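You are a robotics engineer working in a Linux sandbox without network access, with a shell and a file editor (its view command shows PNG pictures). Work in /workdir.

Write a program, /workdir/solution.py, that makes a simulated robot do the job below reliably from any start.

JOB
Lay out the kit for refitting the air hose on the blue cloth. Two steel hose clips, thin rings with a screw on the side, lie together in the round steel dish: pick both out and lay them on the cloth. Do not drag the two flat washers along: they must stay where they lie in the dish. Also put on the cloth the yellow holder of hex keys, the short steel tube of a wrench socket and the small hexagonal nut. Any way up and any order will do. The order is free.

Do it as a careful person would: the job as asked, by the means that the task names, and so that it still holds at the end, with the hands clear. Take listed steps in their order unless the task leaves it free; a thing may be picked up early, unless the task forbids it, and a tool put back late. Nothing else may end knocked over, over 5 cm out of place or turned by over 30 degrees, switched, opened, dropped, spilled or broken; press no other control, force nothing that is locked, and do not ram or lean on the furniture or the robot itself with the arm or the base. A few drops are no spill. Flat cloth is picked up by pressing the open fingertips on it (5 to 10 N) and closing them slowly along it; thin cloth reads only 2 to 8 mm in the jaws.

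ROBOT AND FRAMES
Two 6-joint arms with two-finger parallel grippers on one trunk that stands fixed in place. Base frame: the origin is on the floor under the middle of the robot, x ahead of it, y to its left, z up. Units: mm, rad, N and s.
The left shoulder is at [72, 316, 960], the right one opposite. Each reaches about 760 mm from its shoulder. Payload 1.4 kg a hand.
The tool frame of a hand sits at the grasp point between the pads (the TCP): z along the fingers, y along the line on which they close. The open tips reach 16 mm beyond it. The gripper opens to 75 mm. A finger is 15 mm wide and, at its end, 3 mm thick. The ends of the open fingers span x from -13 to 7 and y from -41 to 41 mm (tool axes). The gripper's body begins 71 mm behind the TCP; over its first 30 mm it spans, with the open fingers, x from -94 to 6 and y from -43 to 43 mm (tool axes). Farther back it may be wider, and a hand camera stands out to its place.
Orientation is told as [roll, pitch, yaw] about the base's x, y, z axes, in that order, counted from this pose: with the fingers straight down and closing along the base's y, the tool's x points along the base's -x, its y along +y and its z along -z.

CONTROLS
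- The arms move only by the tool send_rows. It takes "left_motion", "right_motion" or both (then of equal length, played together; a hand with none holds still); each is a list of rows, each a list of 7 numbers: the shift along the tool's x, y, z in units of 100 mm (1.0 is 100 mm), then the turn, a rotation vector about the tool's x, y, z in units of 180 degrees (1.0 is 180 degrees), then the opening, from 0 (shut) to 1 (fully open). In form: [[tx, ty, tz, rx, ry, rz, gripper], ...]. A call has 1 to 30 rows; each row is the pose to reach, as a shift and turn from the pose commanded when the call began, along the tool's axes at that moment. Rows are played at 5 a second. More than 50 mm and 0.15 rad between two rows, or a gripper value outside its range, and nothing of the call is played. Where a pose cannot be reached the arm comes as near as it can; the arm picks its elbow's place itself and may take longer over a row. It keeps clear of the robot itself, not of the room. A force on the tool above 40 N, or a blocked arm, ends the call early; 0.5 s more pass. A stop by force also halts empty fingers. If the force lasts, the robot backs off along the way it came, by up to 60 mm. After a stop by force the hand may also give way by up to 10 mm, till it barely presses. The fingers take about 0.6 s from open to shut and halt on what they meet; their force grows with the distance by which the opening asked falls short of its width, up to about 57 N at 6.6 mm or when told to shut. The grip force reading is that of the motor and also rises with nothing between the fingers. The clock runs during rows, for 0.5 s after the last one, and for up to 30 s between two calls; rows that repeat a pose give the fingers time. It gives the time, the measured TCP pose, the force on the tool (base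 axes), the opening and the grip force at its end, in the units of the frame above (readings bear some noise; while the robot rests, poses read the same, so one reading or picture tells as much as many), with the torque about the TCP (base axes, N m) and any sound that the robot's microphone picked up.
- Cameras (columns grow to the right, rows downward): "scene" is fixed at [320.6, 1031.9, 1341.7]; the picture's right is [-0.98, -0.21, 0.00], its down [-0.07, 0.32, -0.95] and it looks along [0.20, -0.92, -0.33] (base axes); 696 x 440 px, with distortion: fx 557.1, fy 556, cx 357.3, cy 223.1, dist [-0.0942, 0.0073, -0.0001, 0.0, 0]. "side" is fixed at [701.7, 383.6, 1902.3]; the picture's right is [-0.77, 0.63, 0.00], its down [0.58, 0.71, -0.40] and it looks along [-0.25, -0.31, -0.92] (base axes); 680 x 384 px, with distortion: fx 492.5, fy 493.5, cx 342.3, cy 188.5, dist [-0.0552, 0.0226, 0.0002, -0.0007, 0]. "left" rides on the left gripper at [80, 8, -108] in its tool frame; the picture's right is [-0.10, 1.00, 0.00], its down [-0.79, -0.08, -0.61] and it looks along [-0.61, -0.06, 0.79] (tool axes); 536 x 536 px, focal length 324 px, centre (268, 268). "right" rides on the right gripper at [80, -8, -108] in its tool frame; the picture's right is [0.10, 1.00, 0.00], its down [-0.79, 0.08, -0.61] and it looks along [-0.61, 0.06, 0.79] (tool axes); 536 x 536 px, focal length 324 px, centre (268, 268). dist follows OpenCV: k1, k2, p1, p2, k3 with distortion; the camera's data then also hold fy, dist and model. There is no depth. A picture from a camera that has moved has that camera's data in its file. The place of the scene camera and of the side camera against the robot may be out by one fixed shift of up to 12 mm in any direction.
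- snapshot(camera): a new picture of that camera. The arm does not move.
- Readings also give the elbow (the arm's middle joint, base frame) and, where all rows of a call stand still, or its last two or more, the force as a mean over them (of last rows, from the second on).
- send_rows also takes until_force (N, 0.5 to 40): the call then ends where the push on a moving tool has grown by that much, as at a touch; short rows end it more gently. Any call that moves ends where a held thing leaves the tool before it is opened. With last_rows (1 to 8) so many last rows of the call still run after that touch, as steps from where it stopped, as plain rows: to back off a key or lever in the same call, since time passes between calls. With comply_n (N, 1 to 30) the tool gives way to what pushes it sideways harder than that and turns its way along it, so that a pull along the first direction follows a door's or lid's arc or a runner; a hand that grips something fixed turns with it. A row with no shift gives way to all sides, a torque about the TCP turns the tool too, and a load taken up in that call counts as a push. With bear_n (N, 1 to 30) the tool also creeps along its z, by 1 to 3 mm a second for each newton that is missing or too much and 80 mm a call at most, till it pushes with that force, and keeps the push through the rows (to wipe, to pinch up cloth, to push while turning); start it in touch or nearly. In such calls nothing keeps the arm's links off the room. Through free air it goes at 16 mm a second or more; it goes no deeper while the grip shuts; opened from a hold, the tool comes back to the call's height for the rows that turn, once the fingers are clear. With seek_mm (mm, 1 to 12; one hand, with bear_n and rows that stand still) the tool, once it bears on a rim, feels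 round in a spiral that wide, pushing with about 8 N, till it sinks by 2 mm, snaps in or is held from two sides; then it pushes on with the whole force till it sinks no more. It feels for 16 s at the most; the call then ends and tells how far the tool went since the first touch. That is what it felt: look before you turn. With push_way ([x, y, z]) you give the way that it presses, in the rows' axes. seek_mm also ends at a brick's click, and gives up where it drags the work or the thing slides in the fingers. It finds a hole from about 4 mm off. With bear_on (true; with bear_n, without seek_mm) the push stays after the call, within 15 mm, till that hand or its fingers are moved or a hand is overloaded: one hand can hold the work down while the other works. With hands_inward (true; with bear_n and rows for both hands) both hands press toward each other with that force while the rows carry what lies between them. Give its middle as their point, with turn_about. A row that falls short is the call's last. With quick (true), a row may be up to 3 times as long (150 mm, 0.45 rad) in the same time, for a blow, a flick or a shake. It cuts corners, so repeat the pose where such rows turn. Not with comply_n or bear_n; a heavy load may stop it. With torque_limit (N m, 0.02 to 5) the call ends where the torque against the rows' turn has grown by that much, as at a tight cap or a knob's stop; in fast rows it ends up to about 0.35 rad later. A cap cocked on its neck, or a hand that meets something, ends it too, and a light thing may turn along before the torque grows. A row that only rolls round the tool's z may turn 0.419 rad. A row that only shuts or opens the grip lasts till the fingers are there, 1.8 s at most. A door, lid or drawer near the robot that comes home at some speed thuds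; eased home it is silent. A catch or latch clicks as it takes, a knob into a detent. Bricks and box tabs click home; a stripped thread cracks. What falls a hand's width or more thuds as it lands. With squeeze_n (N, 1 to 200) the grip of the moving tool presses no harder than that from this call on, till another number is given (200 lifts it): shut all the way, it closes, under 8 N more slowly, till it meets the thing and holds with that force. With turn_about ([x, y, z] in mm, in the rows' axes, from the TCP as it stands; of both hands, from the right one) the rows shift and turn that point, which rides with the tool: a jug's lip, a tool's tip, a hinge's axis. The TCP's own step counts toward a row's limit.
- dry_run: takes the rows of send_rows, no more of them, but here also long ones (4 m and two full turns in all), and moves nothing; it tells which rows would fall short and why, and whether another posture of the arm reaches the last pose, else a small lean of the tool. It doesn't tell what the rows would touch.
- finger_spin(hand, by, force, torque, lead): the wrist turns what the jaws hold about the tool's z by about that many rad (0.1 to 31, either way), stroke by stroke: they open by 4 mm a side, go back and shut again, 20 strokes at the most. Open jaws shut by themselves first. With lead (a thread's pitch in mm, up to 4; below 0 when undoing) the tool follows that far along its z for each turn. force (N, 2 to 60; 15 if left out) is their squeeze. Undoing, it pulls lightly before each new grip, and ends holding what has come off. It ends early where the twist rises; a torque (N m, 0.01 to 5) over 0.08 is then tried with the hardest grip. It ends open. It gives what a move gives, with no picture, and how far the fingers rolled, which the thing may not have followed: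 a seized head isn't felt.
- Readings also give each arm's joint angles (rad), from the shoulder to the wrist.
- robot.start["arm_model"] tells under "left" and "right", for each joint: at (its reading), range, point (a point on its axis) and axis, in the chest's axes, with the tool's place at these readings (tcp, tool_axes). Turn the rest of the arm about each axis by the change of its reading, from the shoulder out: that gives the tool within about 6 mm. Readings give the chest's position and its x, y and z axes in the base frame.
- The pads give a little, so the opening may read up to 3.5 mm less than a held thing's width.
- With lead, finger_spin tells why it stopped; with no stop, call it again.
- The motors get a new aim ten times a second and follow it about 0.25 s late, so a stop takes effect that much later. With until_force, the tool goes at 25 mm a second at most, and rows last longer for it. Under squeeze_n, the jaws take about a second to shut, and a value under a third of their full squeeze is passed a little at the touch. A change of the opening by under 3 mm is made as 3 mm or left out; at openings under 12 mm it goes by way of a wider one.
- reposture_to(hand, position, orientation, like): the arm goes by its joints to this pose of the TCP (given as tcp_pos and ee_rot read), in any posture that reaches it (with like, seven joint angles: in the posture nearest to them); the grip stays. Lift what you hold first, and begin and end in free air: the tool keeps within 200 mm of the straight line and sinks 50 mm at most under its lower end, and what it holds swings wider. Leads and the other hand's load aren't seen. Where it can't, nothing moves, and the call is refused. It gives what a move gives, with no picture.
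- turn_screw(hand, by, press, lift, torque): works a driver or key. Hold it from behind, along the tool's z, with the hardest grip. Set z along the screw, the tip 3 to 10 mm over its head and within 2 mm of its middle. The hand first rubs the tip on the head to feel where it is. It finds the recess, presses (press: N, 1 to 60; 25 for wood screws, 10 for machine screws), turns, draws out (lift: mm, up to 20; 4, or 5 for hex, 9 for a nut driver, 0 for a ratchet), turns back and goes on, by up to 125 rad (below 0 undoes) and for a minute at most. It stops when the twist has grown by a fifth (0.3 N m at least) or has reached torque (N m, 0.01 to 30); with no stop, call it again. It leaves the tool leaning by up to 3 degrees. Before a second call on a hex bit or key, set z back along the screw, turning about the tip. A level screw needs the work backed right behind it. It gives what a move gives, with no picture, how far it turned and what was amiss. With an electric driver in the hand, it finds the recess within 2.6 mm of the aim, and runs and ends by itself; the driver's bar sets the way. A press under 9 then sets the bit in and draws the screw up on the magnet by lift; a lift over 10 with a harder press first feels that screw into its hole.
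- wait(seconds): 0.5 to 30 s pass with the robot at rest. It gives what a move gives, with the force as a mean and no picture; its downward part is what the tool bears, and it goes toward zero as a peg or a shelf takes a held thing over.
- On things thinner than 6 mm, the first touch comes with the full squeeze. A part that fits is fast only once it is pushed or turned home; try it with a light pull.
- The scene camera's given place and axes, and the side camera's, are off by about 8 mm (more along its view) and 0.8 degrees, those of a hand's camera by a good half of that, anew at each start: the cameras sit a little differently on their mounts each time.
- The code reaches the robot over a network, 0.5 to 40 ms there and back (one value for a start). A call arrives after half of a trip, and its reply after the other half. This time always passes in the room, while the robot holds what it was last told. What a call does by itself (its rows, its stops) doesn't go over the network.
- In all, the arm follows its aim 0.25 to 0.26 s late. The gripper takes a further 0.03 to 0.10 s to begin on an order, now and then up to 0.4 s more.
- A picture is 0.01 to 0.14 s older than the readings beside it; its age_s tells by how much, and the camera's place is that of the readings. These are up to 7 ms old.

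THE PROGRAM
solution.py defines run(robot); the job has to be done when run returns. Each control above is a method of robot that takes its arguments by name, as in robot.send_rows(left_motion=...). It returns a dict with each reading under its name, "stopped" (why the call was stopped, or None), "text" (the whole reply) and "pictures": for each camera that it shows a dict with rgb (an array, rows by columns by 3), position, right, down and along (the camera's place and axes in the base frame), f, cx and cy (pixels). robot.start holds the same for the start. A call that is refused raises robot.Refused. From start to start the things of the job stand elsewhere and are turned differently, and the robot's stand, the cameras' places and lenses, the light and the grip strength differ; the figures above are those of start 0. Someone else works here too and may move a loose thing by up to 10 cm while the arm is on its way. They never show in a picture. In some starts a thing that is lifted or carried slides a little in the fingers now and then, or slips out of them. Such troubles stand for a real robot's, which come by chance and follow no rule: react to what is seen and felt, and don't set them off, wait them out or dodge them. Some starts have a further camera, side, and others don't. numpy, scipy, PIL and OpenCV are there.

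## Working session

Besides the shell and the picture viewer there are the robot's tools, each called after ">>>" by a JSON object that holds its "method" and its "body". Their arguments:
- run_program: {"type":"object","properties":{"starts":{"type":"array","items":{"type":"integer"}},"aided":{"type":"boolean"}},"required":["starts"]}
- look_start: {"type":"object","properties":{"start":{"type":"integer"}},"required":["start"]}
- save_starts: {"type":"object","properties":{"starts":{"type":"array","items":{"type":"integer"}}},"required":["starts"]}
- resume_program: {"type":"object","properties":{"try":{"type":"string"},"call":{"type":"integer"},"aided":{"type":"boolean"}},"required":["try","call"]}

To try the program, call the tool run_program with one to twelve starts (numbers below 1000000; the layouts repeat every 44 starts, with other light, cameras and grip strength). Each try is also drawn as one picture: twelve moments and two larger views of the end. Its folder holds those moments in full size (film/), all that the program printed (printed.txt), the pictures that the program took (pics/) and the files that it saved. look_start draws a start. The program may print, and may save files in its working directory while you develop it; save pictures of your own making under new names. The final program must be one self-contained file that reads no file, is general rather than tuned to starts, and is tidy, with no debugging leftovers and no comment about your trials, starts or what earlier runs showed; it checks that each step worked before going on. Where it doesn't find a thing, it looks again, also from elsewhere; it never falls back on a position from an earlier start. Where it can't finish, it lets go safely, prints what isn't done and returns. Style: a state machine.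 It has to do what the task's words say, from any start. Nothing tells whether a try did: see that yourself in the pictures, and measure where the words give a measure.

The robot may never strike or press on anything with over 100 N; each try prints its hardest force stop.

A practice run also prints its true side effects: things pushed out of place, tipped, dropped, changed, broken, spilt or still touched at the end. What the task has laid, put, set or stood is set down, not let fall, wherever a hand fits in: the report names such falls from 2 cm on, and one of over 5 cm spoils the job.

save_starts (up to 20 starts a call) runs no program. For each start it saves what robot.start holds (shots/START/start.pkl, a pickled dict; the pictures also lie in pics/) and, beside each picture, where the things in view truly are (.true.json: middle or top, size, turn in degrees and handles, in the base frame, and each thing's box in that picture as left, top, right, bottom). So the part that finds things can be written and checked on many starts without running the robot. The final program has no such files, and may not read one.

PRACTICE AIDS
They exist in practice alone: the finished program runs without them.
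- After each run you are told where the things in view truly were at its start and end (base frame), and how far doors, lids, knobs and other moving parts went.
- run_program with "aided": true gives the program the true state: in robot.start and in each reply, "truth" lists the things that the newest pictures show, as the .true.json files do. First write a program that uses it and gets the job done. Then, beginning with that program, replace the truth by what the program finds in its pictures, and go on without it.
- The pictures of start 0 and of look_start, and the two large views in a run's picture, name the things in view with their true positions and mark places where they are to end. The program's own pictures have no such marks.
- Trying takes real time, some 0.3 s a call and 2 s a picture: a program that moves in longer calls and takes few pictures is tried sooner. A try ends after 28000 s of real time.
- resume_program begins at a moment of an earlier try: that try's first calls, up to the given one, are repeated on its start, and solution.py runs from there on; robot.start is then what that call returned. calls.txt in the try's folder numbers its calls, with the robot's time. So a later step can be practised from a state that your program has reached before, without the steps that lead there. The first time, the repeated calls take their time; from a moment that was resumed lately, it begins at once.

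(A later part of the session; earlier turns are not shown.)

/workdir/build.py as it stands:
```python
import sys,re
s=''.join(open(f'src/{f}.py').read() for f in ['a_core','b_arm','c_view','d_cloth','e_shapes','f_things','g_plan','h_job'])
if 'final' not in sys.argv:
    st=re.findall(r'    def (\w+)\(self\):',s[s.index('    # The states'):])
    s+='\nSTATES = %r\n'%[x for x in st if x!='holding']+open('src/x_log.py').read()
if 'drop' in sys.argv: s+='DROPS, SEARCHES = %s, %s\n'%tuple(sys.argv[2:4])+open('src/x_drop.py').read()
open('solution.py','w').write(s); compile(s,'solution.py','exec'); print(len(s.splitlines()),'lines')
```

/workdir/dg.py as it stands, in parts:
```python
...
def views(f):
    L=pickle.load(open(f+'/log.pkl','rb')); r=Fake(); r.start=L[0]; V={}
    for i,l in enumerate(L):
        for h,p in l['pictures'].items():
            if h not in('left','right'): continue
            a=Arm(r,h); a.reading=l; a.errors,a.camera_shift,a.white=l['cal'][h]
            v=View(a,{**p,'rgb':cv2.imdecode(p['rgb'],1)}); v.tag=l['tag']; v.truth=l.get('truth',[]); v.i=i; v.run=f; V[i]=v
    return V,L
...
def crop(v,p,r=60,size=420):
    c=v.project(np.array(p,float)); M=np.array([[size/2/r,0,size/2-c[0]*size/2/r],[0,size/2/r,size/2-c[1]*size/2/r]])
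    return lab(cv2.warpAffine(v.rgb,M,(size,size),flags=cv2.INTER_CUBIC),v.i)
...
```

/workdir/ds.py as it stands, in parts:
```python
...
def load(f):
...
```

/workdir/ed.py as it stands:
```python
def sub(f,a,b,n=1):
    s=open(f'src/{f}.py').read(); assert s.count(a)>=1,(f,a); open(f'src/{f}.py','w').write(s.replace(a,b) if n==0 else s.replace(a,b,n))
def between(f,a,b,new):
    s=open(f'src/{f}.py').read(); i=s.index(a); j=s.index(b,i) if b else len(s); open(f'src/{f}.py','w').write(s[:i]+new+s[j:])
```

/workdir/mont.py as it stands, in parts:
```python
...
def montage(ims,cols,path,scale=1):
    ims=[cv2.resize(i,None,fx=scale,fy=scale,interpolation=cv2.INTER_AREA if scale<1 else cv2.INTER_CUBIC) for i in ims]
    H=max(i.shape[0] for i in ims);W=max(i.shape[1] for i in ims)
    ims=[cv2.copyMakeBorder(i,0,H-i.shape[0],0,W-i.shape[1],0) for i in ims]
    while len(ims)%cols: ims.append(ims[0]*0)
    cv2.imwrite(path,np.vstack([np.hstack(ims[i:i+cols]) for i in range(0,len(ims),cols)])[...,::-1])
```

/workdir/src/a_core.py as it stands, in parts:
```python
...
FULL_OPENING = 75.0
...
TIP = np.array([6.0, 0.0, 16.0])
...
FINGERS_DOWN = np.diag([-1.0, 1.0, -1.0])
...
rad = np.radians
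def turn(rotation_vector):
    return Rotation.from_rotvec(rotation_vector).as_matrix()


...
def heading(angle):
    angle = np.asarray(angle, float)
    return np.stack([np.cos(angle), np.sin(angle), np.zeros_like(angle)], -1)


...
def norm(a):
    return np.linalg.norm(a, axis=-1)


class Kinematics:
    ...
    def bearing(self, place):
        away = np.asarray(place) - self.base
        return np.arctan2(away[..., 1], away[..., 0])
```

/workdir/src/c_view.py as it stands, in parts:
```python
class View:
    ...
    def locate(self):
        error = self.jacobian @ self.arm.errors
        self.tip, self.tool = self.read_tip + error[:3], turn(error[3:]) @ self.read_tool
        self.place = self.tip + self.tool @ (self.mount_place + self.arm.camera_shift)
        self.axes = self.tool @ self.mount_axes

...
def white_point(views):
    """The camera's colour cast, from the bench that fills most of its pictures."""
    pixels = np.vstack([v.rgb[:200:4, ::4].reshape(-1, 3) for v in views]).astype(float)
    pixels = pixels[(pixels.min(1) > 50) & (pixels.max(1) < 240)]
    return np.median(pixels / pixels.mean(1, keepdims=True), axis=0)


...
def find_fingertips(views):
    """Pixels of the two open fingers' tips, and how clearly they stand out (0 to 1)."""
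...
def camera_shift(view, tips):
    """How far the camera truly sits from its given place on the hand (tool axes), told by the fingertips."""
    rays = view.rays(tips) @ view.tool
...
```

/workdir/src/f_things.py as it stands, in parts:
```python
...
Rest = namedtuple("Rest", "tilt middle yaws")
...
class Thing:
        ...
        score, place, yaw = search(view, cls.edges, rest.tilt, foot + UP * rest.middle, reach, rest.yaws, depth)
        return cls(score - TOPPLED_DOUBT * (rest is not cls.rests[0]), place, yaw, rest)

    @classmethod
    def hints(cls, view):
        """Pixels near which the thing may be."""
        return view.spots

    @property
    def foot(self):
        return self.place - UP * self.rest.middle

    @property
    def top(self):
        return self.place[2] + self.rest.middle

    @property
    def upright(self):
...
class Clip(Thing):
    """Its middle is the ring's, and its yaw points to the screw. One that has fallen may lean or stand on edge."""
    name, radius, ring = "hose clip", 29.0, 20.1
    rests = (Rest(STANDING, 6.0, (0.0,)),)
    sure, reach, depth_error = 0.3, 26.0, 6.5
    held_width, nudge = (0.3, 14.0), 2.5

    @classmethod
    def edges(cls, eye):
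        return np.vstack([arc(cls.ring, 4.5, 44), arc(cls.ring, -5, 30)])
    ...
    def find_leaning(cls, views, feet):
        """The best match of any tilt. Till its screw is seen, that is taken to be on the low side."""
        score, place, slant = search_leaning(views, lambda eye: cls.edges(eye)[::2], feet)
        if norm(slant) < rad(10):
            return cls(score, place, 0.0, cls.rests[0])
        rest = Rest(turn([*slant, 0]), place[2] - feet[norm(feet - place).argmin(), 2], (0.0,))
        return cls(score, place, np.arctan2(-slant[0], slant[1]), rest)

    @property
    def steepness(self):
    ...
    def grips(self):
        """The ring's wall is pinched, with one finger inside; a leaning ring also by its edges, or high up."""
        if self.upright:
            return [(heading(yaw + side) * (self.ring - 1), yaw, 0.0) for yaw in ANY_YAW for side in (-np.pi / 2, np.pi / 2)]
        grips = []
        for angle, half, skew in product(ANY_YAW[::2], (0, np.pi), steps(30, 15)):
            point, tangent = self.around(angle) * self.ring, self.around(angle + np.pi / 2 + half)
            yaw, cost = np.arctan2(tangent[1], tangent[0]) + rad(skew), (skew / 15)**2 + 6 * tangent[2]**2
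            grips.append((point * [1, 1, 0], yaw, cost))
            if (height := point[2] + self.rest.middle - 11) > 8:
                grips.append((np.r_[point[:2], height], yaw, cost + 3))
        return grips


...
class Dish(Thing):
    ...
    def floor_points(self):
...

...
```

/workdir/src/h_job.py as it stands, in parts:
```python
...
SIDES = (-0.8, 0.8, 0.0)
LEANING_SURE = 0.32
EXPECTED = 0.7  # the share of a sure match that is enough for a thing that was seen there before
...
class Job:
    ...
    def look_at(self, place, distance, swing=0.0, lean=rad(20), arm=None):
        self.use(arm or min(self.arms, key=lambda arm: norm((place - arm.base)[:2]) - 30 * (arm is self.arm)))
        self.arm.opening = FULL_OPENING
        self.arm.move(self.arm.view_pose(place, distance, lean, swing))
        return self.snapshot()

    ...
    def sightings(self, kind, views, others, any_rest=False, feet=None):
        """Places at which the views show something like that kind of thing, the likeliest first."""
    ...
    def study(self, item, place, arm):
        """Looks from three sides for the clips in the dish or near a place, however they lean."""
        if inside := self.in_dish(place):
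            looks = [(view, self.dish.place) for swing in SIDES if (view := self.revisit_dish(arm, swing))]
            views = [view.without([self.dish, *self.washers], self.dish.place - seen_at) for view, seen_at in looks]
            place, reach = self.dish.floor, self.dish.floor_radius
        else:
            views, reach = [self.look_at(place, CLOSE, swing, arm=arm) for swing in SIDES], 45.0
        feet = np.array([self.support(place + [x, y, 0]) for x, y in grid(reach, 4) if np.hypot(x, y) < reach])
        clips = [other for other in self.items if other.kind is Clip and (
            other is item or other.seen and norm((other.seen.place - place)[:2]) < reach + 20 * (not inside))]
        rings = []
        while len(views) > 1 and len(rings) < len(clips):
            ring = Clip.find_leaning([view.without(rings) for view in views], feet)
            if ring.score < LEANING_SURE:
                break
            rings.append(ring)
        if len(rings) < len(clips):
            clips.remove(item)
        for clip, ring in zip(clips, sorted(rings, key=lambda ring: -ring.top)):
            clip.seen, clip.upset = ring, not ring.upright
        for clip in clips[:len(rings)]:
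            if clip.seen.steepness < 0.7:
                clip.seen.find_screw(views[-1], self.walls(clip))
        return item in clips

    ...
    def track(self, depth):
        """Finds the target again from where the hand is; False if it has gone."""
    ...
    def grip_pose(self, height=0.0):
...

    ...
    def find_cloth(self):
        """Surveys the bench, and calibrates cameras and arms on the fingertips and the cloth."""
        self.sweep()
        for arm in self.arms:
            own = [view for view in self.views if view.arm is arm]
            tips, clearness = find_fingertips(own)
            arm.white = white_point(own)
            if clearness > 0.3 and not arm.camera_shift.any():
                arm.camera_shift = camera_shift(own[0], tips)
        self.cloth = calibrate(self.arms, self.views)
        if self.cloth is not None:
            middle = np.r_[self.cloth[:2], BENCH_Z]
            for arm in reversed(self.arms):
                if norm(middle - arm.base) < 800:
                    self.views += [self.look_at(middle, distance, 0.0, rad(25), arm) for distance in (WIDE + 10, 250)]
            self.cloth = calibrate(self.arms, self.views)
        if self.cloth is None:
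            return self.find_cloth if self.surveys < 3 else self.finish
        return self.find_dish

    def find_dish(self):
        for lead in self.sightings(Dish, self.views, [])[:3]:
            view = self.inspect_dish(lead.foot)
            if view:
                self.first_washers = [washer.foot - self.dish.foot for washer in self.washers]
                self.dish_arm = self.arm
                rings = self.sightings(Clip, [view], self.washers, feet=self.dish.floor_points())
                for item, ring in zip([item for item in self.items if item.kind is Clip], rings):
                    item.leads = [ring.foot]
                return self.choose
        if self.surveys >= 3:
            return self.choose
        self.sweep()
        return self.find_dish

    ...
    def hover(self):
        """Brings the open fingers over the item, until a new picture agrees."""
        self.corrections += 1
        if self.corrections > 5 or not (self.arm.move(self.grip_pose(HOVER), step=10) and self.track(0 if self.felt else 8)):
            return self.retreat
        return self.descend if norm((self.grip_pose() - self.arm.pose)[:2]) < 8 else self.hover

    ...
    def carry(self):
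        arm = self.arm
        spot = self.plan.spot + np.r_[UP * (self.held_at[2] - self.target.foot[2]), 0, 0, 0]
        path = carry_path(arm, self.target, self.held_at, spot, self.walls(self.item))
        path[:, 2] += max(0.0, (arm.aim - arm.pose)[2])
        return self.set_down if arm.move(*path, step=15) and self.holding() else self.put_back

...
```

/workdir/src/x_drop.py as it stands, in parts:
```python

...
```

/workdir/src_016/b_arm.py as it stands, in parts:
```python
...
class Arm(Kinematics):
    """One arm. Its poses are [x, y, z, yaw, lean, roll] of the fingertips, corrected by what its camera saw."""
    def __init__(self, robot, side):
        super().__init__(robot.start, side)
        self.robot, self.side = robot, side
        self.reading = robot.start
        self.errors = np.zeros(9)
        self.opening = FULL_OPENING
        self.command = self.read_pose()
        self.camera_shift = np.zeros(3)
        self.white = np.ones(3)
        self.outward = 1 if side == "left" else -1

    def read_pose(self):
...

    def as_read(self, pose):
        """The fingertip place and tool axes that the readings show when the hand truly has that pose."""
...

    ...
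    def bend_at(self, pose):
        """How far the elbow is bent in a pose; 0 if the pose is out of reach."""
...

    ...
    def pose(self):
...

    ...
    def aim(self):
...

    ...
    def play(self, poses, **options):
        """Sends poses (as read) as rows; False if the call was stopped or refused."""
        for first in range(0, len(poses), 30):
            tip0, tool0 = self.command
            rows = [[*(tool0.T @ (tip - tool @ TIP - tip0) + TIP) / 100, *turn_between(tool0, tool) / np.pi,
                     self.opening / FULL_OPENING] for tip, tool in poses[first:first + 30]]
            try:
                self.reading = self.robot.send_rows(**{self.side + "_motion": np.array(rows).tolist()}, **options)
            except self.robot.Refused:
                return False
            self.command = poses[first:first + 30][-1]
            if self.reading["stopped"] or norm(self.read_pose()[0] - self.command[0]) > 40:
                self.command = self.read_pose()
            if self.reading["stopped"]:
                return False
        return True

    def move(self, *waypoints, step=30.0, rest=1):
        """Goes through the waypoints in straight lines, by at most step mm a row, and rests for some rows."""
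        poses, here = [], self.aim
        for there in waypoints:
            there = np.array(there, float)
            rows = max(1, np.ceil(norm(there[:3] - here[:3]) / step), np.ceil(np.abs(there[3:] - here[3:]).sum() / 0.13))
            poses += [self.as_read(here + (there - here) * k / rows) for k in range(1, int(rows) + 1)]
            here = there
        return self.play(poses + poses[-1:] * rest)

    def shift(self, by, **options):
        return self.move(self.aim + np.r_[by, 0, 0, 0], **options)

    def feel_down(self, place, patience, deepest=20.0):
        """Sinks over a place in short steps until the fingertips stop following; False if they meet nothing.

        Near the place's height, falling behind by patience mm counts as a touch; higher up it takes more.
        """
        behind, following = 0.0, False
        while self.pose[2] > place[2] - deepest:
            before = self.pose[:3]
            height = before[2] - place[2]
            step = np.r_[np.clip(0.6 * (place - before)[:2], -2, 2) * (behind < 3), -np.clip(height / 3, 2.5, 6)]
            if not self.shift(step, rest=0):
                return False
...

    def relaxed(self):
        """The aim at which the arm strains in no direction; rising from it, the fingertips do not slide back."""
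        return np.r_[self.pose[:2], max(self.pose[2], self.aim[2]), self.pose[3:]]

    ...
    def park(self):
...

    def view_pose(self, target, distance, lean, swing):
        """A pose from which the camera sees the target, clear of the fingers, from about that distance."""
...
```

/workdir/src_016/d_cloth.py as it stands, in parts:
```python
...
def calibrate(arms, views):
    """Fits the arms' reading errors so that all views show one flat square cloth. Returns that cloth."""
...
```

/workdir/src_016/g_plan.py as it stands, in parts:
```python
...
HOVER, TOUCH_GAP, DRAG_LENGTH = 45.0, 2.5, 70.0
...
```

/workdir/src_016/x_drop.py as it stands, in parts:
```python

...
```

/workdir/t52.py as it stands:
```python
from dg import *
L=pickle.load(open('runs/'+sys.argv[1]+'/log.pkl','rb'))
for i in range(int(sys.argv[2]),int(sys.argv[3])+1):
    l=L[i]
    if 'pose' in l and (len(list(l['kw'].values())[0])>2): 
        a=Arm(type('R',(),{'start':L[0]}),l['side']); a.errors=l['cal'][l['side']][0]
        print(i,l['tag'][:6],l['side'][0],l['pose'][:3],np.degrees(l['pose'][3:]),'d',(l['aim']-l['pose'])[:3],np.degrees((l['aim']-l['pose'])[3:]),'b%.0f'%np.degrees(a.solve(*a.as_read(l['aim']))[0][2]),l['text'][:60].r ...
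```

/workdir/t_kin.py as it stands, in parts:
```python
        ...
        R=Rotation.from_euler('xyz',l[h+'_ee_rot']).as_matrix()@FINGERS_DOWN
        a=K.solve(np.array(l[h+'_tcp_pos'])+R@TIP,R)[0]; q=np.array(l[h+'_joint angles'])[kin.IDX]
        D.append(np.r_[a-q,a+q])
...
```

```bash
cd /workdir && python3 - <<'E'
import pickle,glob,numpy as np
from scipy.spatial.transform import Rotation
base=None
for f in sorted(glob.glob('runs/0*/log.pkl')):
    try: L=pickle.load(open(f,'rb'))
    except Exception: continue
    for i,l in enumerate(L):
        ks=[k for k in l if 'reach' in k or 'short' in k]
        if ks and l.get('call')=='send_rows': print(f[5:-8],i,l['tag'],[(k[:30],l[k]) for k in ks], (l['aim']-l['pose'])[:3].round(1) if 'aim' in l else '')
E
python3 t52.py 017_start34 108 114;python3 t52.py 017_start40 66 72; python3 t52.py 017_start41 203 210
```

```text
012_start11 79 set_down [('right hand out of reach, appro', 'row 1 (row 1: the arm is stretched; short by 7.0 mm and 0.0 rad)')] [11.5  9.  21.6]
012_start11 84 let_go [('right hand out of reach, appro', 'row 2 (row 2: the arm is stretched; short by 6.0 mm and 0.0 rad)')] [ 6.9  6.4 20.8]
015_start29 78 let_go [('right hand out of reach, appro', 'row 2 (row 2: joint 4 at its end (1 is at the shoulder); short by 16.0 mm and 0.0 rad)')] [-3.1  9.5  6.9]
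016_start18 158 let_go [('right hand out of reach, appro', "row 6 (row 6: the arm can't take that pose from this posture; short by 6.0 mm and 0.0 rad)")] [ 3.7  0.3 21.2]
016_start18 159 let_go [('right hand out of reach, appro', "row 2 (row 2: the arm can't take that pose from this posture; short by 11.0 mm and 0.0 rad)")] [-7.4 -1.3 24.1]
016_start20 121 retreat [('right hand out of reach, appro', "row 7 (row 7: the arm can't take that pose from this posture; short by 4.0 mm and 0.0 rad)")] [1.3 0.9 8.8]
016_start20 122 retreat [('right hand out of reach, appro', "row 2 (row 2: the arm can't take that pose from this posture; short by 30.0 mm and 0.0 rad)")] [0. 0. 0.]
016_start23 112 let_go [('right hand out of reach, appro', "row 4 (row 4: the arm can't take that pose from this posture; short by 4.0 mm and 0.0 rad)")] [-0.3 -0.6 17.9]
016_start23 181 let_go [('right hand out of reach, appro', "row 6 (row 6: the arm can't take that pose from this posture; short by 5.0 mm and 0.0 rad)")] [ 2.5  0.8 34. ]
016_start23 222 let_go [('right hand out of reach, appro', "row 7 (row 7: the arm can't take that pose from this posture; short by 9.0 mm and 0.0 rad)")] [2.1 0.6 1.8]
016_start27 126 let_go [('right hand out of reach, appro', "row 7 (row 7: the arm can't take that pose from this posture; short by 7.0 mm and 0.0 rad)")] [0.9 0.2 1.7]
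016_start31 130 let_go [('right hand out of reach, appro', "row 6 (row 6: the arm can't take that pose from this posture; short by 8.0 mm and 0.0 rad)")] [ 1.  -0.2 11. ]
017_start34 75 let_go [('left hand out of reach, approa', 'row 2 (row 2: joint 4 at its end (1 is at the shoulder); short by 11.0 mm and 0.0 rad)')] [-3.2  2.  12.7]
017_start34 111 let_go [('left hand out of reach, approa', 'row 1 (row 1: joint 4 at its end (1 is at the shoulder); short by 31.0 mm and 0.0 rad)')] [0. 0. 0.]
017_start34 178 let_go [('left hand out of reach, approa', 'row 6 (row 6: joint 4 at its end (1 is at the shoulder); short by 7.0 mm and 0.0 rad)')] [ 2.1 -0.4 19.2]
017_start34 179 let_go [('left hand out of reach, approa', 'row 1 (row 1: joint 4 at its end (1 is at the shoulder); short by 21.0 mm and 0.0 rad)')] [0. 0. 0.]
017_start34 220 let_go [('left hand out of reach, approa', 'row 3 (row 3: joint 4 at its end (1 is at the shoulder); short by 17.0 mm and 0.0 rad)')] [-5.9 -2.6  8.9]
017_start36 218 let_go [('right hand out of reach, appro', "row 6 (row 6: the arm can't take that pose from this posture; short by 8.0 mm and 0.0 rad)")] [-0.4 -0.5  0.3]
017_start38 193 let_go [('right hand out of reach, appro', "row 7 (row 7: the arm can't take that pose from this posture; short by 9.0 mm and 0.0 rad)")] [-4.5 -2.2 -4.9]
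017_start38 194 let_go [('right hand out of reach, appro', "row 1 (row 1: the arm can't take that pose from this posture; short by 18.0 mm and 0.0 rad)")] [0. 0. 0.]
017_start38 266 retreat [('right hand out of reach, appro', 'row 1 (row 1: joint 4 at its end (1 is at the shoulder); short by 12.0 mm and 0.0 rad)')] [-18.2  12.2  16.4]
017_start40 68 let_go [('right hand out of reach, appro', 'row 7 (row 7: joint 4 at its end (1 is at the shoulder); short by 9.0 mm and 0.0 rad)')] [1.9 0.6 3.1]
017_start40 69 let_go [('right hand out of reach, appro', 'row 1 (row 1: joint 4 at its end (1 is at the shoulder); short by 18.0 mm and 0.0 rad)')] [0. 0. 0.]
017_start40 107 let_go [('right hand out of reach, appro', "row 2 (row 2: the arm can't take that pose from this posture; short by 21.0 mm and 0.0 rad)")] [0. 0. 0.]
017_start41 126 let_go [('right hand out of reach, appro', "row 5 (row 5: the arm can't take that pose from this posture; short by 7.0 mm and 0.0 rad)")] [ 1.2  0.1 16.9]
017_start41 127 let_go [('right hand out of reach, appro', "row 2 (row 2: the arm can't take that pose from this posture; short by 20.0 mm and 0.0 rad)")] [0. 0. 0.]
017_start41 168 let_go [('right hand out of reach, appro', "row 2 (row 2: the arm can't take that pose from this posture; short by 21.0 mm and 0.0 rad)")] [-20.4   2.9  23.1]
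017_start41 205 retreat [('right hand out of reach, appro', "row 8 (row 8: the arm can't take that pose from this posture; short by 7.0 mm and 0.0 rad)")] [-21.9   2.7  30.3]
017_start41 274 let_go [('right hand out of reach, appro', "row 3 (row 3: the arm can't take that pose from this posture; short by 21.0 mm and 0.0 rad)")] [-7.  -5.2 11.4]
109 let_go l [550.3 266.9 981.5] [ 5.2 24.1 -0.3] d [-2.4 -0.8  7. ] [ 0.  -0.8  0.3] b26 
110 let_go l [ 552.4  266.4 1021.9] [ 5.2 25.9 -0.5] d [-2.1  0.5  2.6] [ 0.  -1.7  0.2] b0 
111 let_go l [ 552.4  266.4 1021.8] [ 5.2 25.9 -0.5] d [0. 0. 0.] [0. 0. 0.] b3 
112 check_ l [524.3 128.  981.5] [-20.   29.3  -0.4] d [ 2.7 -1.7 19. ] [-0.4  2.7  0.4] b44 
114 search l [529.3 323.7 972.9] [-45.2  27.2  -0.4] d [2.7 0.2 6.5] [-0.4  0.8  0.4] b38 
67 let_go r [ 552.1 -167.7  977.2] [-7.8 26.8  0.1] d [ 0.2  1.  -1.5] [ 0.1 -0.4 -0. ] b26 
68 let_go r [ 550.2 -168.4 1010.1] [-7.8 27.5  0.4] d [1.9 0.6 3.1] [-0.  -0.7 -0.3] b0 
69 let_go r [ 544.4 -168.6 1011.1] [-7.7 26.7 -0. ] d [0. 0. 0.] [0. 0. 0.] b6 
70 check_ r [ 531.3 -302.3 1003.2] [-0.5 27.7 -0.1] d [-0.2  2.   2.6] [0.4 0.3 0.1] b46 
72 search r [513.2 -83.2 981.5] [-23.6  38.3   0.8] d [ 1.7 -0.1 -8.3] [-0.4 -0.3 -0.8] b42 
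205 retrea r [559.8  -0.6 950.6] [51.1 34.7 -1.6] d [-21.9   2.7  30.3] [ 0.5 -1.5  1. ] b0 
206 retrea r [537.9 -25.7 987.9] [51.1 33.6 -1.2] d [0. 0. 0.] [0. 0. 0.] b15 
207 search r [460.2  24.7 977. ] [-13.2  44.1   0.6] d [ 2.   2.4 -8.3] [-0.8 -0.1 -0.6] b42 
209 search r [531.6 -68.5 977.8] [77.8 44.4 -0.8] d [  2.6   1.7 -10.2] [-0.2 -0.4  0.8] b39 
```

```bash
cd /workdir && cat src/a_core.py src/b_arm.py > solution.py && cat >> solution.py <<'E'

def run(robot):
    np.set_printoptions(precision=1, suppress=True)
    for side in ("left","right"):
        a = Arm(robot, side)
        def show(t): print(side[0], t, a.reading["t"], a.pose[:3], 'd', (a.aim - a.pose)[:3], np.degrees(a.aim - a.pose)[3:])
        def wiggle():
            a.shift([0,0,25]); a.shift([0,0,-25]); show('down'); a.shift([0,0,-25]); a.shift([0,0,25]); show('up')
        def sync():
            tip, tool = a.command
            a.reading = robot.reposture_to(hand=side, position=(tip - tool @ TIP).tolist(), orientation=Rotation.from_matrix(tool @ FINGERS_DOWN).as_euler("xyz").tolist(), like=a.reading[side + "_joint angles"])
            show('sync')
        a.shift([-8,0,110]); a.park()
        p = a.view_pose(np.r_[550, a.outward*250, 880], 260, rad(20), 0.0)
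        a.move(p); wiggle(); sync(); wiggle(); sync(); wiggle()
        if side == "left": print(a.reading["text"][:0])
        a.shift([60,0,90]); a.shift([0,0,40]); show('far'); print([k for k in a.reading if 'reach' in k], 'out of reach' in a.reading['text'])
        a.move(p); wiggle(); sync(); wiggle()
        a.park()
E
```

```text
(no output)
```

>>> {"method": "run_program", "body": {"starts": [36], "aided": true}}

```text
start 36: the program ran to its end; ended at 67 s after 60 calls; force stops 0; side effects: none; picture: runs/018_start36/film.png
truly, at the start (base frame, mm): hose clip middle [550.0, -20.0, 900.0], turned -90.0 degrees; shop cloth middle [600.0, -200.0, 881.0], its own corners [[491.0, -112.0, 881.0], [513.0, -309.0, 881.0], [710.0, -289.0, 883.0], [689.0, -90.0, 881.0]], 100% lying open; hose clip middle [550.0, 22.0, 900.0], turned -90.0 degrees; nut middle [445.0, -18.0, 884.0], turned 45.0 degrees; socket middle [351.0, -185.0, 894.0], turned 175.0 degrees; hex key set middle [509.0, -411.0, 894.0], turned -28.0 degrees; washer middle [590.0, 0.0, 895.0], turned -90.0 degrees; washer middle [510.0, -10.0, 895.0], turned -90.0 degrees; steel parts dish middle [550.0, 0.0, 901.0], turned -90.0 degrees; data key middle [681.0, 300.0, 907.0], slid to -0.0 (shut 0.0, open 2.0); erase key middle [711.0, 283.0, 907.0], slid to -0.0 (shut 0.0, open 2.0); read key middle [711.0, 317.0, 907.0], slid to -0.0 (shut 0.0, open 2.0); fault code reader middle [723.0, 300.0, 891.0], turned -90.0 degrees
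truly, at the end (base frame, mm): hose clip middle [550.0, -20.0, 900.0], turned -90.0 degrees; shop cloth middle [600.0, -200.0, 881.0], its own corners [[491.0, -112.0, 881.0], [513.0, -309.0, 881.0], [710.0, -289.0, 883.0], [689.0, -90.0, 881.0]], 100% lying open; hose clip middle [550.0, 22.0, 900.0], turned -90.0 degrees; nut middle [445.0, -18.0, 884.0], turned 45.0 degrees; socket middle [351.0, -185.0, 894.0], turned 175.0 degrees; hex key set middle [509.0, -411.0, 894.0], turned -28.0 degrees; washer middle [590.0, 0.0, 895.0], turned -90.0 degrees; washer middle [510.0, -10.0, 895.0], turned -90.0 degrees; cross-head screwdriver middle [642.0, -568.0, 893.0], turned -82.0 degrees
truly, parts that move: data key slides from 0 (shut) to 2 (open) mm: -0 at the start, -0 to -0 on the way, -0 at the end; erase key slides from 0 (shut) to 2 (open) mm: -0 at the start, -0 to -0 on the way, -0 at the end; read key slides from 0 (shut) to 2 (open) mm: -0 at the start, -0 to -0 on the way, -0 at the end
l down 8.6 [504.7 255.2 988.3] d [-0.4 -0.6  8.6] [-0.5  1.6 -0.1]
l up 10.5 [504.6 255.  999. ] d [-0.3 -0.3 -2.1] [-0.4 -0.4 -0.1]
l sync 11.2 [504.3 255.3 998.9] d [-0.  -0.6 -2. ] [-0.4 -0.3 -0.1]
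l down 13.0 [504.1 254.8 989. ] d [ 0.2 -0.2  7.9] [-0.3  1.6 -0.1]
l up 14.9 [504.6 255.7 999.7] d [-0.3 -1.  -2.8] [-0.3 -0.7 -0.2]
l sync 15.6 [504.2 255.5 999.2] d [ 0.1 -0.8 -2.3] [-0.3 -0.5 -0.2]
l down 17.4 [504.4 255.9 991.4] d [-0.1 -1.3  5.5] [-0.3  0.9 -0.2]
l up 19.3 [504.3 255.4 999.4] d [-0.  -0.7 -2.5] [-0.3 -0.6 -0.2]

l far 21.2 [ 549.2  252.4 1028.8] d [0. 0. 0.] [0. 0. 0.]
['left hand out of reach, approached as far as the arm can'] True
l down 24.2 [477.9 258.  995. ] d [26.4 -3.3  1.9] [-0.1  5.6  0.2]
l up 26.0 [ 478.   257.3 1006. ] d [26.3 -2.6 -9.1] [0.  3.4 0.2]
l sync 26.8 [500.9 255.1 997.5] d [ 3.4 -0.4 -0.6] [0.1 0.4 0. ]
l down 28.6 [505.1 254.7 993. ] d [-0.8 -0.   3.9] [0.1 0.8 0. ]
l up 30.4 [504.8 253.9 999.3] d [-0.5  0.7 -2.4] [ 0.1 -0.5  0. ]
r down 42.0 [ 503.8 -256.9  990.8] d [0.5 2.2 6.1] [0.5 1.5 0.3]
r up 43.8 [ 502.8 -257.8  999.5] d [ 1.5  3.2 -2.6] [ 0.5 -0.6  0.3]
r sync 44.5 [ 504.1 -257.   998.5] d [ 0.2  2.4 -1.6] [ 0.4 -0.4  0.3]
r down 46.4 [ 503.6 -257.1  987.7] d [0.7 2.4 9.2] [0.4 1.5 0.3]
r up 48.2 [ 503.4 -256.7  997.7] d [ 0.9  2.1 -0.8] [ 0.3 -0.3  0.3]
r sync 48.9 [ 504.5 -256.6  999.2] d [-0.2  2.  -2.3] [ 0.3 -0.4  0.3]
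r down 50.8 [ 504.7 -256.5  988.5] d [-0.4  1.8  8.4] [0.3 1.5 0.3]
r up 52.6 [ 504.8 -256.5  999.9] d [-0.5  1.9 -3. ] [ 0.3 -0.4  0.3]
r far 54.3 [ 565.7 -252.4 1047.6] d [-8.  -1.3 36.2] [-0.2 -2.3 -0. ]
['right hand out of reach, approached as far as the arm can'] True
r down 57.6 [ 461.7 -258.9  948.4] d [-2.5 -0.2 -2.3] [-0.  -1.2  0. ]
r up 59.5 [ 461.1 -258.6  947.5] d [-1.8 -0.5 -1.3] [-0.  -1.4  0. ]
r sync 60.2 [ 458.8 -260.5  947.6] d [ 0.5  1.4 -1.4] [ 0.1 -0.3 -0.1]
r down 62.0 [ 458.2 -259.1  944.4] d [1.1 0.  1.8] [ 0.   0.4 -0. ]
r up 63.9 [ 457.4 -259.9  940.7] d [1.9 0.8 5.5] [ 0.   0.6 -0. ]
```

```bash
cd /workdir && grep -h "leaning\|recognise" runs/017_start40/trace.txt | tail -5; grep -h "leaning\|recognise\|feel\|track\|width\|plan" runs/017_start41/trace.txt | sed -n '/^\[186\]/,$p' | cut -c1-170; python3 - <<'E'
from dg import *
ims=[]
for f,ids in (('017_start40',(111,113,115)),('017_start41',(182,184,186,292,294,296))):
    V,L=views('runs/'+f)
    for i in ids:
        T=[t for t in V[i].truth if 'clip' in t.get('name','') or 'dish' in t.get('name','') or 'washer' in t.get('name','')]
        if i in(115,186,296): print(f,i,[(t['name'][:5],t.get('middle'),t.get('size')) for t in T])
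        d=L[i]['target'][3]; ims.append(crop(V[i],d+[0,0,14],85,400))
montage(ims,3,'mine/m.png',1)
E
```

```text
[77]    leaning s0.55 [ 564.  -136.6  901.5] tilt 0 y 0
[79]    recognise True Clip s0.36 [558.5 -76.9 897. ] y170
[115]    leaning s0.62 [ 565.4 -139.2  911.2] tilt 0 y 0
[115]    leaning s0.44 [ 561.  -134.4  903.9] tilt 0 y 0
[117]    recognise False Clip s0.48 [ 573.3 -137.3  897.3] y0
[186]    leaning s0.65 [534.5  -7.8 908.8] tilt 18 y -168
[186]    leaning s0.38 [557.8  -8.  900.6] tilt 0 y 0
[192]    leaning s0.61 [534.3  -7.9 909.7] tilt 19 y -166
[192]    leaning s0.38 [558.4  -8.6 902.1] tilt 0 y 0
[192]    plan 9.7  out [-1.6  1.9  0. ] grip [-16.4  15.    0. ] [51.5 32.   0. ] spot [ 542.3 -138.4  882.    18.5   32.     0. ]
[194]    track True Dish s0.56 [551.9   3.1 883.9] y0 miss [ 17.   16.  -71.2]
[196]    track True Dish s0.61 [550.4   5.1 883.6] y0 miss [ -8.7  22.3 -25.8]
[198]    track True Dish s0.62 [550.    4.8 883.6] y0 miss [-10.8  19.4 -26.2]
[200]    track True Dish s0.63 [550.3   4.8 883.2] y0 miss [-11.7  19.5 -26.9]
[202]    track True Dish s0.63 [550.1   4.6 883.4] y0 miss [-11.9  19.4 -26.7]
[204]    track True Dish s0.65 [550.1   4.9 883.4] y0 miss [-11.7  19.5 -26.6]
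[212]    leaning s0.65 [535.8  -7.8 908.4] tilt 17 y -164
[212]    leaning s0.45 [559.6  -8.8 900.7] tilt 0 y 0
[218]    leaning s0.67 [535.6  -8.8 909.1] tilt 16 y -163
[218]    leaning s0.49 [559.6 -10.  901.1] tilt 0 y 0
[218]    plan 10.5  out [ 2.3 -0.9  0. ] grip [-12.6  12.2   0. ] [51.1 32.   0. ] spot [ 552.2 -137.4  882.    18.3   32.     0. ]
[220]    track True Dish s0.45 [552.3   6.  881.6] y0 miss [  34.3   -0.5 -104.5]
[222]    track True Dish s0.60 [549.8   5.  883.8] y0 miss [  2.7   1.5 -54.3]
[232]    feel True at [2.7 2.  9.7]
[240]    leaning s0.70 [535.3  -7.7 908.6] tilt 15 y -162
[240]    leaning s0.42 [560.6  -8.3 901.1] tilt 0 y 0
[246]    leaning s0.70 [535.9  -7.1 907.9] tilt 17 y -164
[246]    leaning s0.46 [561.5  -7.8 900.1] tilt 0 y 0
[246]    plan 9.3  out [ 2.5 -0.4  0. ] grip [-12.5  12.6   0. ] [51.2 32.   0. ] spot [ 552.2 -137.4  882.    18.3   32.     0. ]
[248]    track True Dish s0.46 [556.3   5.9 877.6] y0 miss [  35.7   -4.4 -108.1]
[250]    track True Dish s0.58 [549.4   5.  883.9] y0 miss [  0.7   5.1 -48.7]
[264]    feel True at [ 0.4  0.3 -1.9]
[266]    width 4.0 pose [519.9   2.4 900.6  51.6  32.2   0. ] stopped None
[267]    width 4.0 pose [522.2   0.1 939.8  51.8  33.1  -0.2] stopped None
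[271]    width 0.0 pose [529.8 -49.8 982.7  39.8  33.3   0.1] stopped None
[278]    recognise False Clip s0.05 [558.4 -22.2 880. ] y0
[284]    leaning s0.47 [543.1 -25.2 901.4] tilt 0 y 0
[284]    leaning s0.31 [523.4 -42.7 929.3] tilt 51 y 156
[296]    leaning s0.51 [573.1   1.9 902.2] tilt 0 y 0
[296]    leaning s0.49 [543.2 -24.8 901.6] tilt 0 y 0
[298]    recognise False Clip s0.48 [571.4   1.1 897.5] y0
    if name == 'prepare' and self.plan: _say('   plan', round(self.plan.cost, 1), 'DRAG' if self.plan.drag else 'RELAY' * int(cloth_margin(self.cloth, self.plan.spot[None
017_start40 115 [('hose ', None, [42.0, 49.0, 12.0]), ('hose ', None, [42.0, 49.0, 12.0]), ('washe', None, [24.0, 24.0, 3.0]), ('washe', None, [24.0, 24.0, 3.0]), ('steel', None, [150.0, 146.0, 42.0])]
017_start41 186 [('hose ', None, [42.0, 49.0, 12.0]), ('hose ', None, [42.0, 49.0, 12.0]), ('washe', None, [24.0, 24.0, 3.0]), ('washe', None, [24.0, 24.0, 3.0]), ('steel', None, [150.0, 146.0, 42.0])]
017_start41 296 [('hose ', None, [42.0, 49.0, 12.0]), ('hose ', None, [42.0, 49.0, 12.0]), ('washe', None, [24.0, 24.0, 3.0]), ('washe', None, [24.0, 24.0, 3.0]), ('steel', None, [150.0, 146.0, 42.0])]
```

View /workdir/mine/m.png

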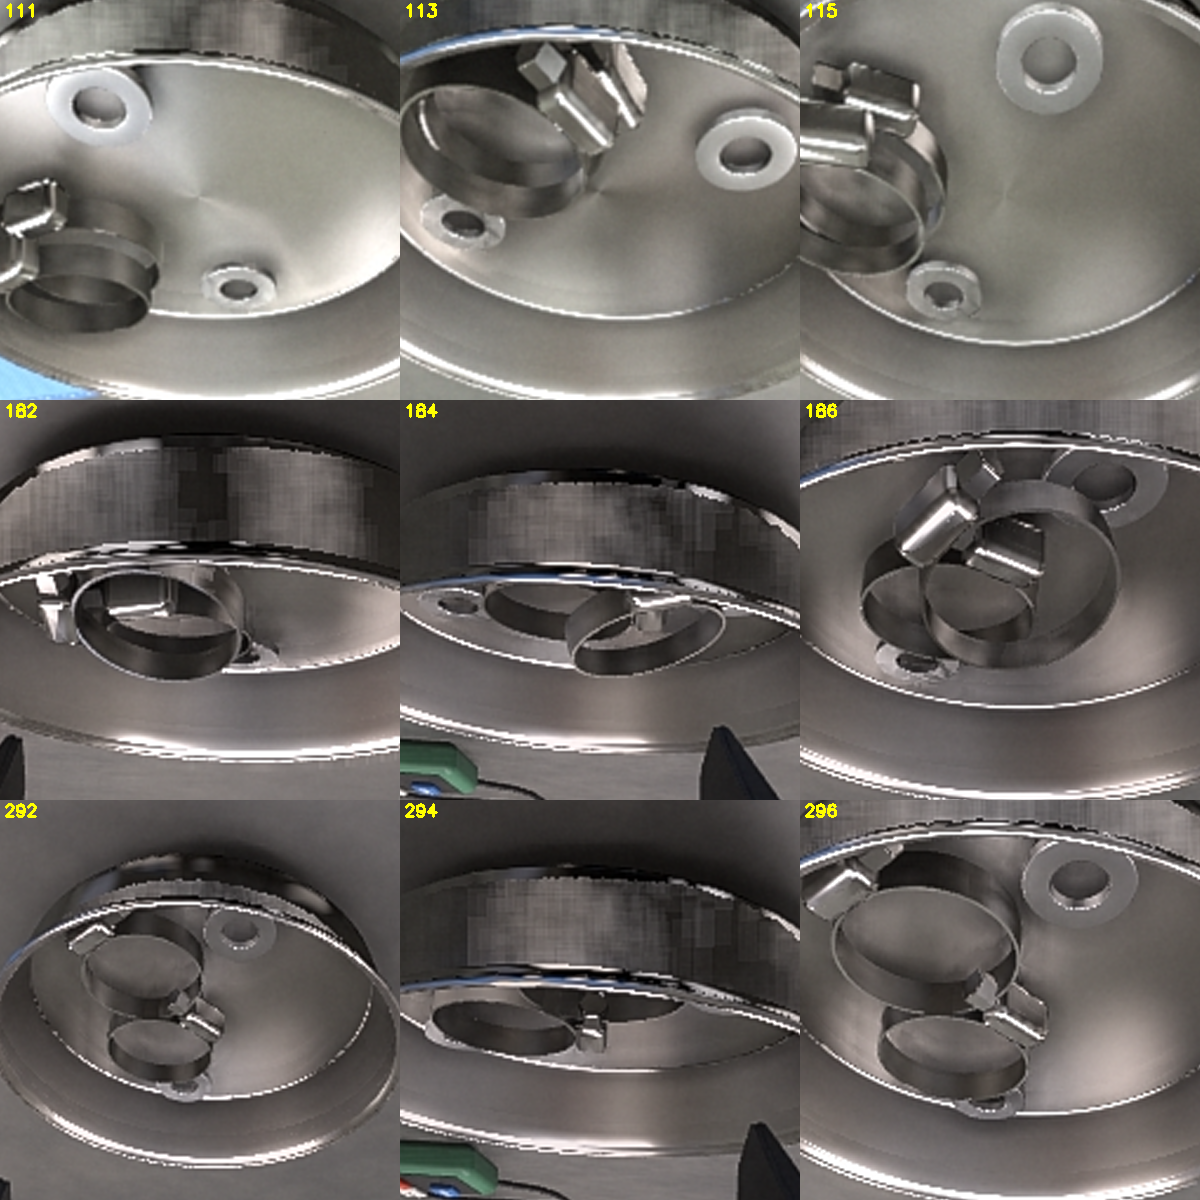

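```bash
cd /workdir && python3 - <<'E'
from dg import *
L=pickle.load(open('runs/017_start41/log.pkl','rb')); last={}
for i,l in enumerate(L):
    T=[t for t in l.get('truth',[]) if 'washer' in t.get('name','') or 'dish' in t.get('name','')]
    if len(T)==3:
        s=str([[round(x) for x in [v for k,v in t.items() if 'middle' in k][0][:2]] for t in T])
        if s!=last: print(i,l['tag'],s); last=s
E
python3 - <<'E'
from ed import *
sub('b_arm','''        self.command = self.read_pose()
        self.camera_shift''','''        self.command, self.adrift = self.read_pose(), False
        self.camera_shift''')
sub('b_arm','''    @property
    def pose(self):''','''    def within_reach(self, pose):
        """The pose, or else the nearest one that the arm reaches by drawing in and leaning the hand further."""
        poses = pose + np.outer(np.arange(0, 150, 2), np.r_[-heading(self.bearing(pose[:3])), 0, rad(0.2), 0])
        return poses[np.argmax(self.bend_at(poses) > rad(14))]

    @property
    def pose(self):''')
between('b_arm','''            if self.reading["stopped"] or norm''','    def shift(','''            if self.reading["stopped"]:
                self.command = self.read_pose()
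                return False
            self.adrift |= "out of reach" in self.reading["text"] or norm(self.read_pose()[0] - self.command[0]) > 40
        return True

    def anchor(self):
        """After a pose that it fell short of, the robot's own command is unknown: this sets it anew, in free air."""
        tip, tool = command = self.as_read(self.within_reach(self.pose))
        try:
            self.reading = self.robot.reposture_to(
                hand=self.side, position=(tip - tool @ TIP).tolist(), like=self.reading[self.side + "_joint angles"],
                orientation=Rotation.from_matrix(tool @ FINGERS_DOWN).as_euler("xyz").tolist())
        except self.robot.Refused:
            self.command = self.read_pose()
        else:
            self.command, self.adrift = self.read_pose() if self.reading["stopped"] else command, False

    def move(self, *waypoints, step=30.0, rest=1):
        """Goes through the waypoints in straight lines, by at most step mm a row, and rests for some rows."""
        poses, here = [], self.aim
        for there in map(self.within_reach, waypoints):
            rows = max(1, np.ceil(norm(there[:3] - here[:3]) / step), np.ceil(np.abs(there[3:] - here[3:]).sum() / 0.13))
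            poses += [self.as_read(here + (there - here) * k / rows) for k in range(1, int(rows) + 1)]
            here = there
        return self.play(poses + poses[-1:] * rest)

''')
sub('b_arm','''    def relaxed(self):''','''    def lag(self):
        """The shift by which sag and friction keep the fingertips off their aim."""
        return np.r_[(self.aim - self.pose)[:3], 0, 0, 0]

    def relaxed(self):''')
sub('h_job','''        self.arm.opening = FULL_OPENING
        self.arm.move(self.arm.view_pose''','''        if self.arm.adrift:
            self.arm.anchor()
        self.arm.opening = FULL_OPENING
        self.arm.move(self.arm.view_pose''')
sub('h_job','''        self.corrections += 1
        if self.corrections > 5 or not (self.arm.move(self.grip_pose(HOVER), step=10) and self.track(0 if self.felt else 8)):
''','''        self.corrections += 1
        pose = self.grip_pose(HOVER) + 0.7 * self.arm.lag()
        if self.corrections > 5 or not (self.arm.move(pose, step=10) and self.track(0 if self.felt else 8)):
''')
sub('h_job','''        path[:, 2] += max(0.0, (arm.aim - arm.pose)[2])''','''        path[:, 2] += max(0.0, arm.lag()[2])''')
between('h_job','''            tips, clearness = find_fingertips(own)''','''        self.cloth = calibrate(self.arms, self.views)
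        if self.cloth is not None''','''            tips, clearness = find_fingertips(own)
            if clearness < 0.35:
                return self.find_cloth if self.surveys < 3 else self.finish
            arm.white, arm.camera_shift = white_point(own), camera_shift(own[0], tips)
            for view in own:
                view.locate()
''')
sub('h_job','LEANING_SURE = 0.32','LEANING_SURE = 0.35')
sub('h_job','if ring.score < LEANING_SURE:','if ring.score < LEANING_SURE - 0.01 * max(0, item.searches - 2):')
sub('h_job','''            clip.seen, clip.upset = ring, not ring.upright
''','''            clip.seen, clip.upset = ring, True
''')
sub('h_job','''                rings = self.sightings(Clip, [view], self.washers, feet=self.dish.floor_points())
''','''                rings = self.sightings(Clip, [view], self.washers, feet=self.dish.floor_points())[:2]
                rings.sort(key=lambda ring: norm(ring.place[:2] - self.cloth[:2]))
''')
sub('f_things','''        if norm(slant) < rad(10):
            return cls(score, place, 0.0, cls.rests[0])
        rest = Rest(turn([*slant, 0]), place[2] - feet[norm(feet - place).argmin(), 2], (0.0,))
''','''        rest = Rest(turn([*slant, 0]), place[2] - feet[norm(feet - place).argmin(), 2], (0.0,))
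        if norm(slant) < rad(10) and rest.middle < 12:
            return cls(score, place, 0.0, cls.rests[0])
''')
sub('f_things','if (height := point[2] + self.rest.middle - 11) > 8:','if (height := point[2] + self.rest.middle - 8 - 3 * self.steepness) > 5:')
sub('f_things','may lean or stand on edge','may lean, stand or lie on the other')
E
grep -n "lean, stand" src/f_things.py | awk '{print length($0)}'
```

```text
129Traceback (most recent call last):
  File "<stdin>", line 6, in <module>
IndexError: list index out of range
```

```bash
cd /workdir && python3 - <<'E'
from dg import *
from ed import *
sub('f_things','One that has fallen may lean, stand or lie on the other.','After a fall it may rest at any tilt or height.')
L=pickle.load(open('runs/017_start41/log.pkl','rb')); last={}
print([t for t in L[186]['truth'] if 'washer' in t['name']][0])
for i,l in enumerate(L):
    T=[t for t in l.get('truth',[]) if 'washer' in t.get('name','') or 'dish' in t.get('name','')]
    if len(T)==3:
        s=str([[round(x) for x in [v for k,v in t.items() if k in('position','place','centre','center','pos','xyz')][0][:2]] for t in T])
        if s!=last: print(i,l['tag'],s); last=s
E
grep -c "width" runs/015_start29/trace.txt; python3 t44.py 2>/dev/null | head -3; cat t44.py
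```

```text
{'name': 'washer', 'centre': [591.0, 6.0, 895.0], 'size': [24.0, 24.0, 3.0], 'yaw': -89.0, 'tilt': 0, 'foot_top_z': [894.0, 897.0]}
0 start [[590, 0], [510, -10], [550, 0]]
159 grip [[591, 6], [513, -5], [552, 6]]
255 descend [[592, 6], [513, -5], [552, 6]]
257 descend [[593, 6], [513, -5], [552, 6]]
265 grip [[595, 28], [514, -6], [552, 6]]
267 lift [[595, 28], [513, -6], [552, 6]]
270 carry [[596, 30], [513, -6], [552, 6]]
21
import pickle,glob,sys,numpy as np
# clip poses (relative to the dish) after each mishap
for f in sorted(sum([glob.glob('runs/'+a+'/log.pkl') for a in sys.argv[1:]],[])):
    L=pickle.load(open(f,'rb')); out=[]; pend=False; dish=None; last=None
    for i,l in enumerate(L):
        T=l.get('truth',[]); C=[t for t in T if t['name']=='hose clip']; D=[t for t in T if 'dish' in t['name']]
        if D: dish=np.array(D[0]['centre'])*[1,1,0]
        if l['call']=='snapshot' and len(C)==2 and l['tag'] in('check_cloth','search','finish'):
            s=' '.join('(%d,%d,%d t%d y%d)'%(*(t['centre']-dish),t['tilt'],t['yaw']) for t in C)
            if s!=last: out.append(f'[{i}]'+s); last=s
    print(f[5:-8],'\n   '.join(out[1:]))
```

```bash
cd /workdir && cp -r src src_018 && python3 build.py
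```

```text
1531 lines
```

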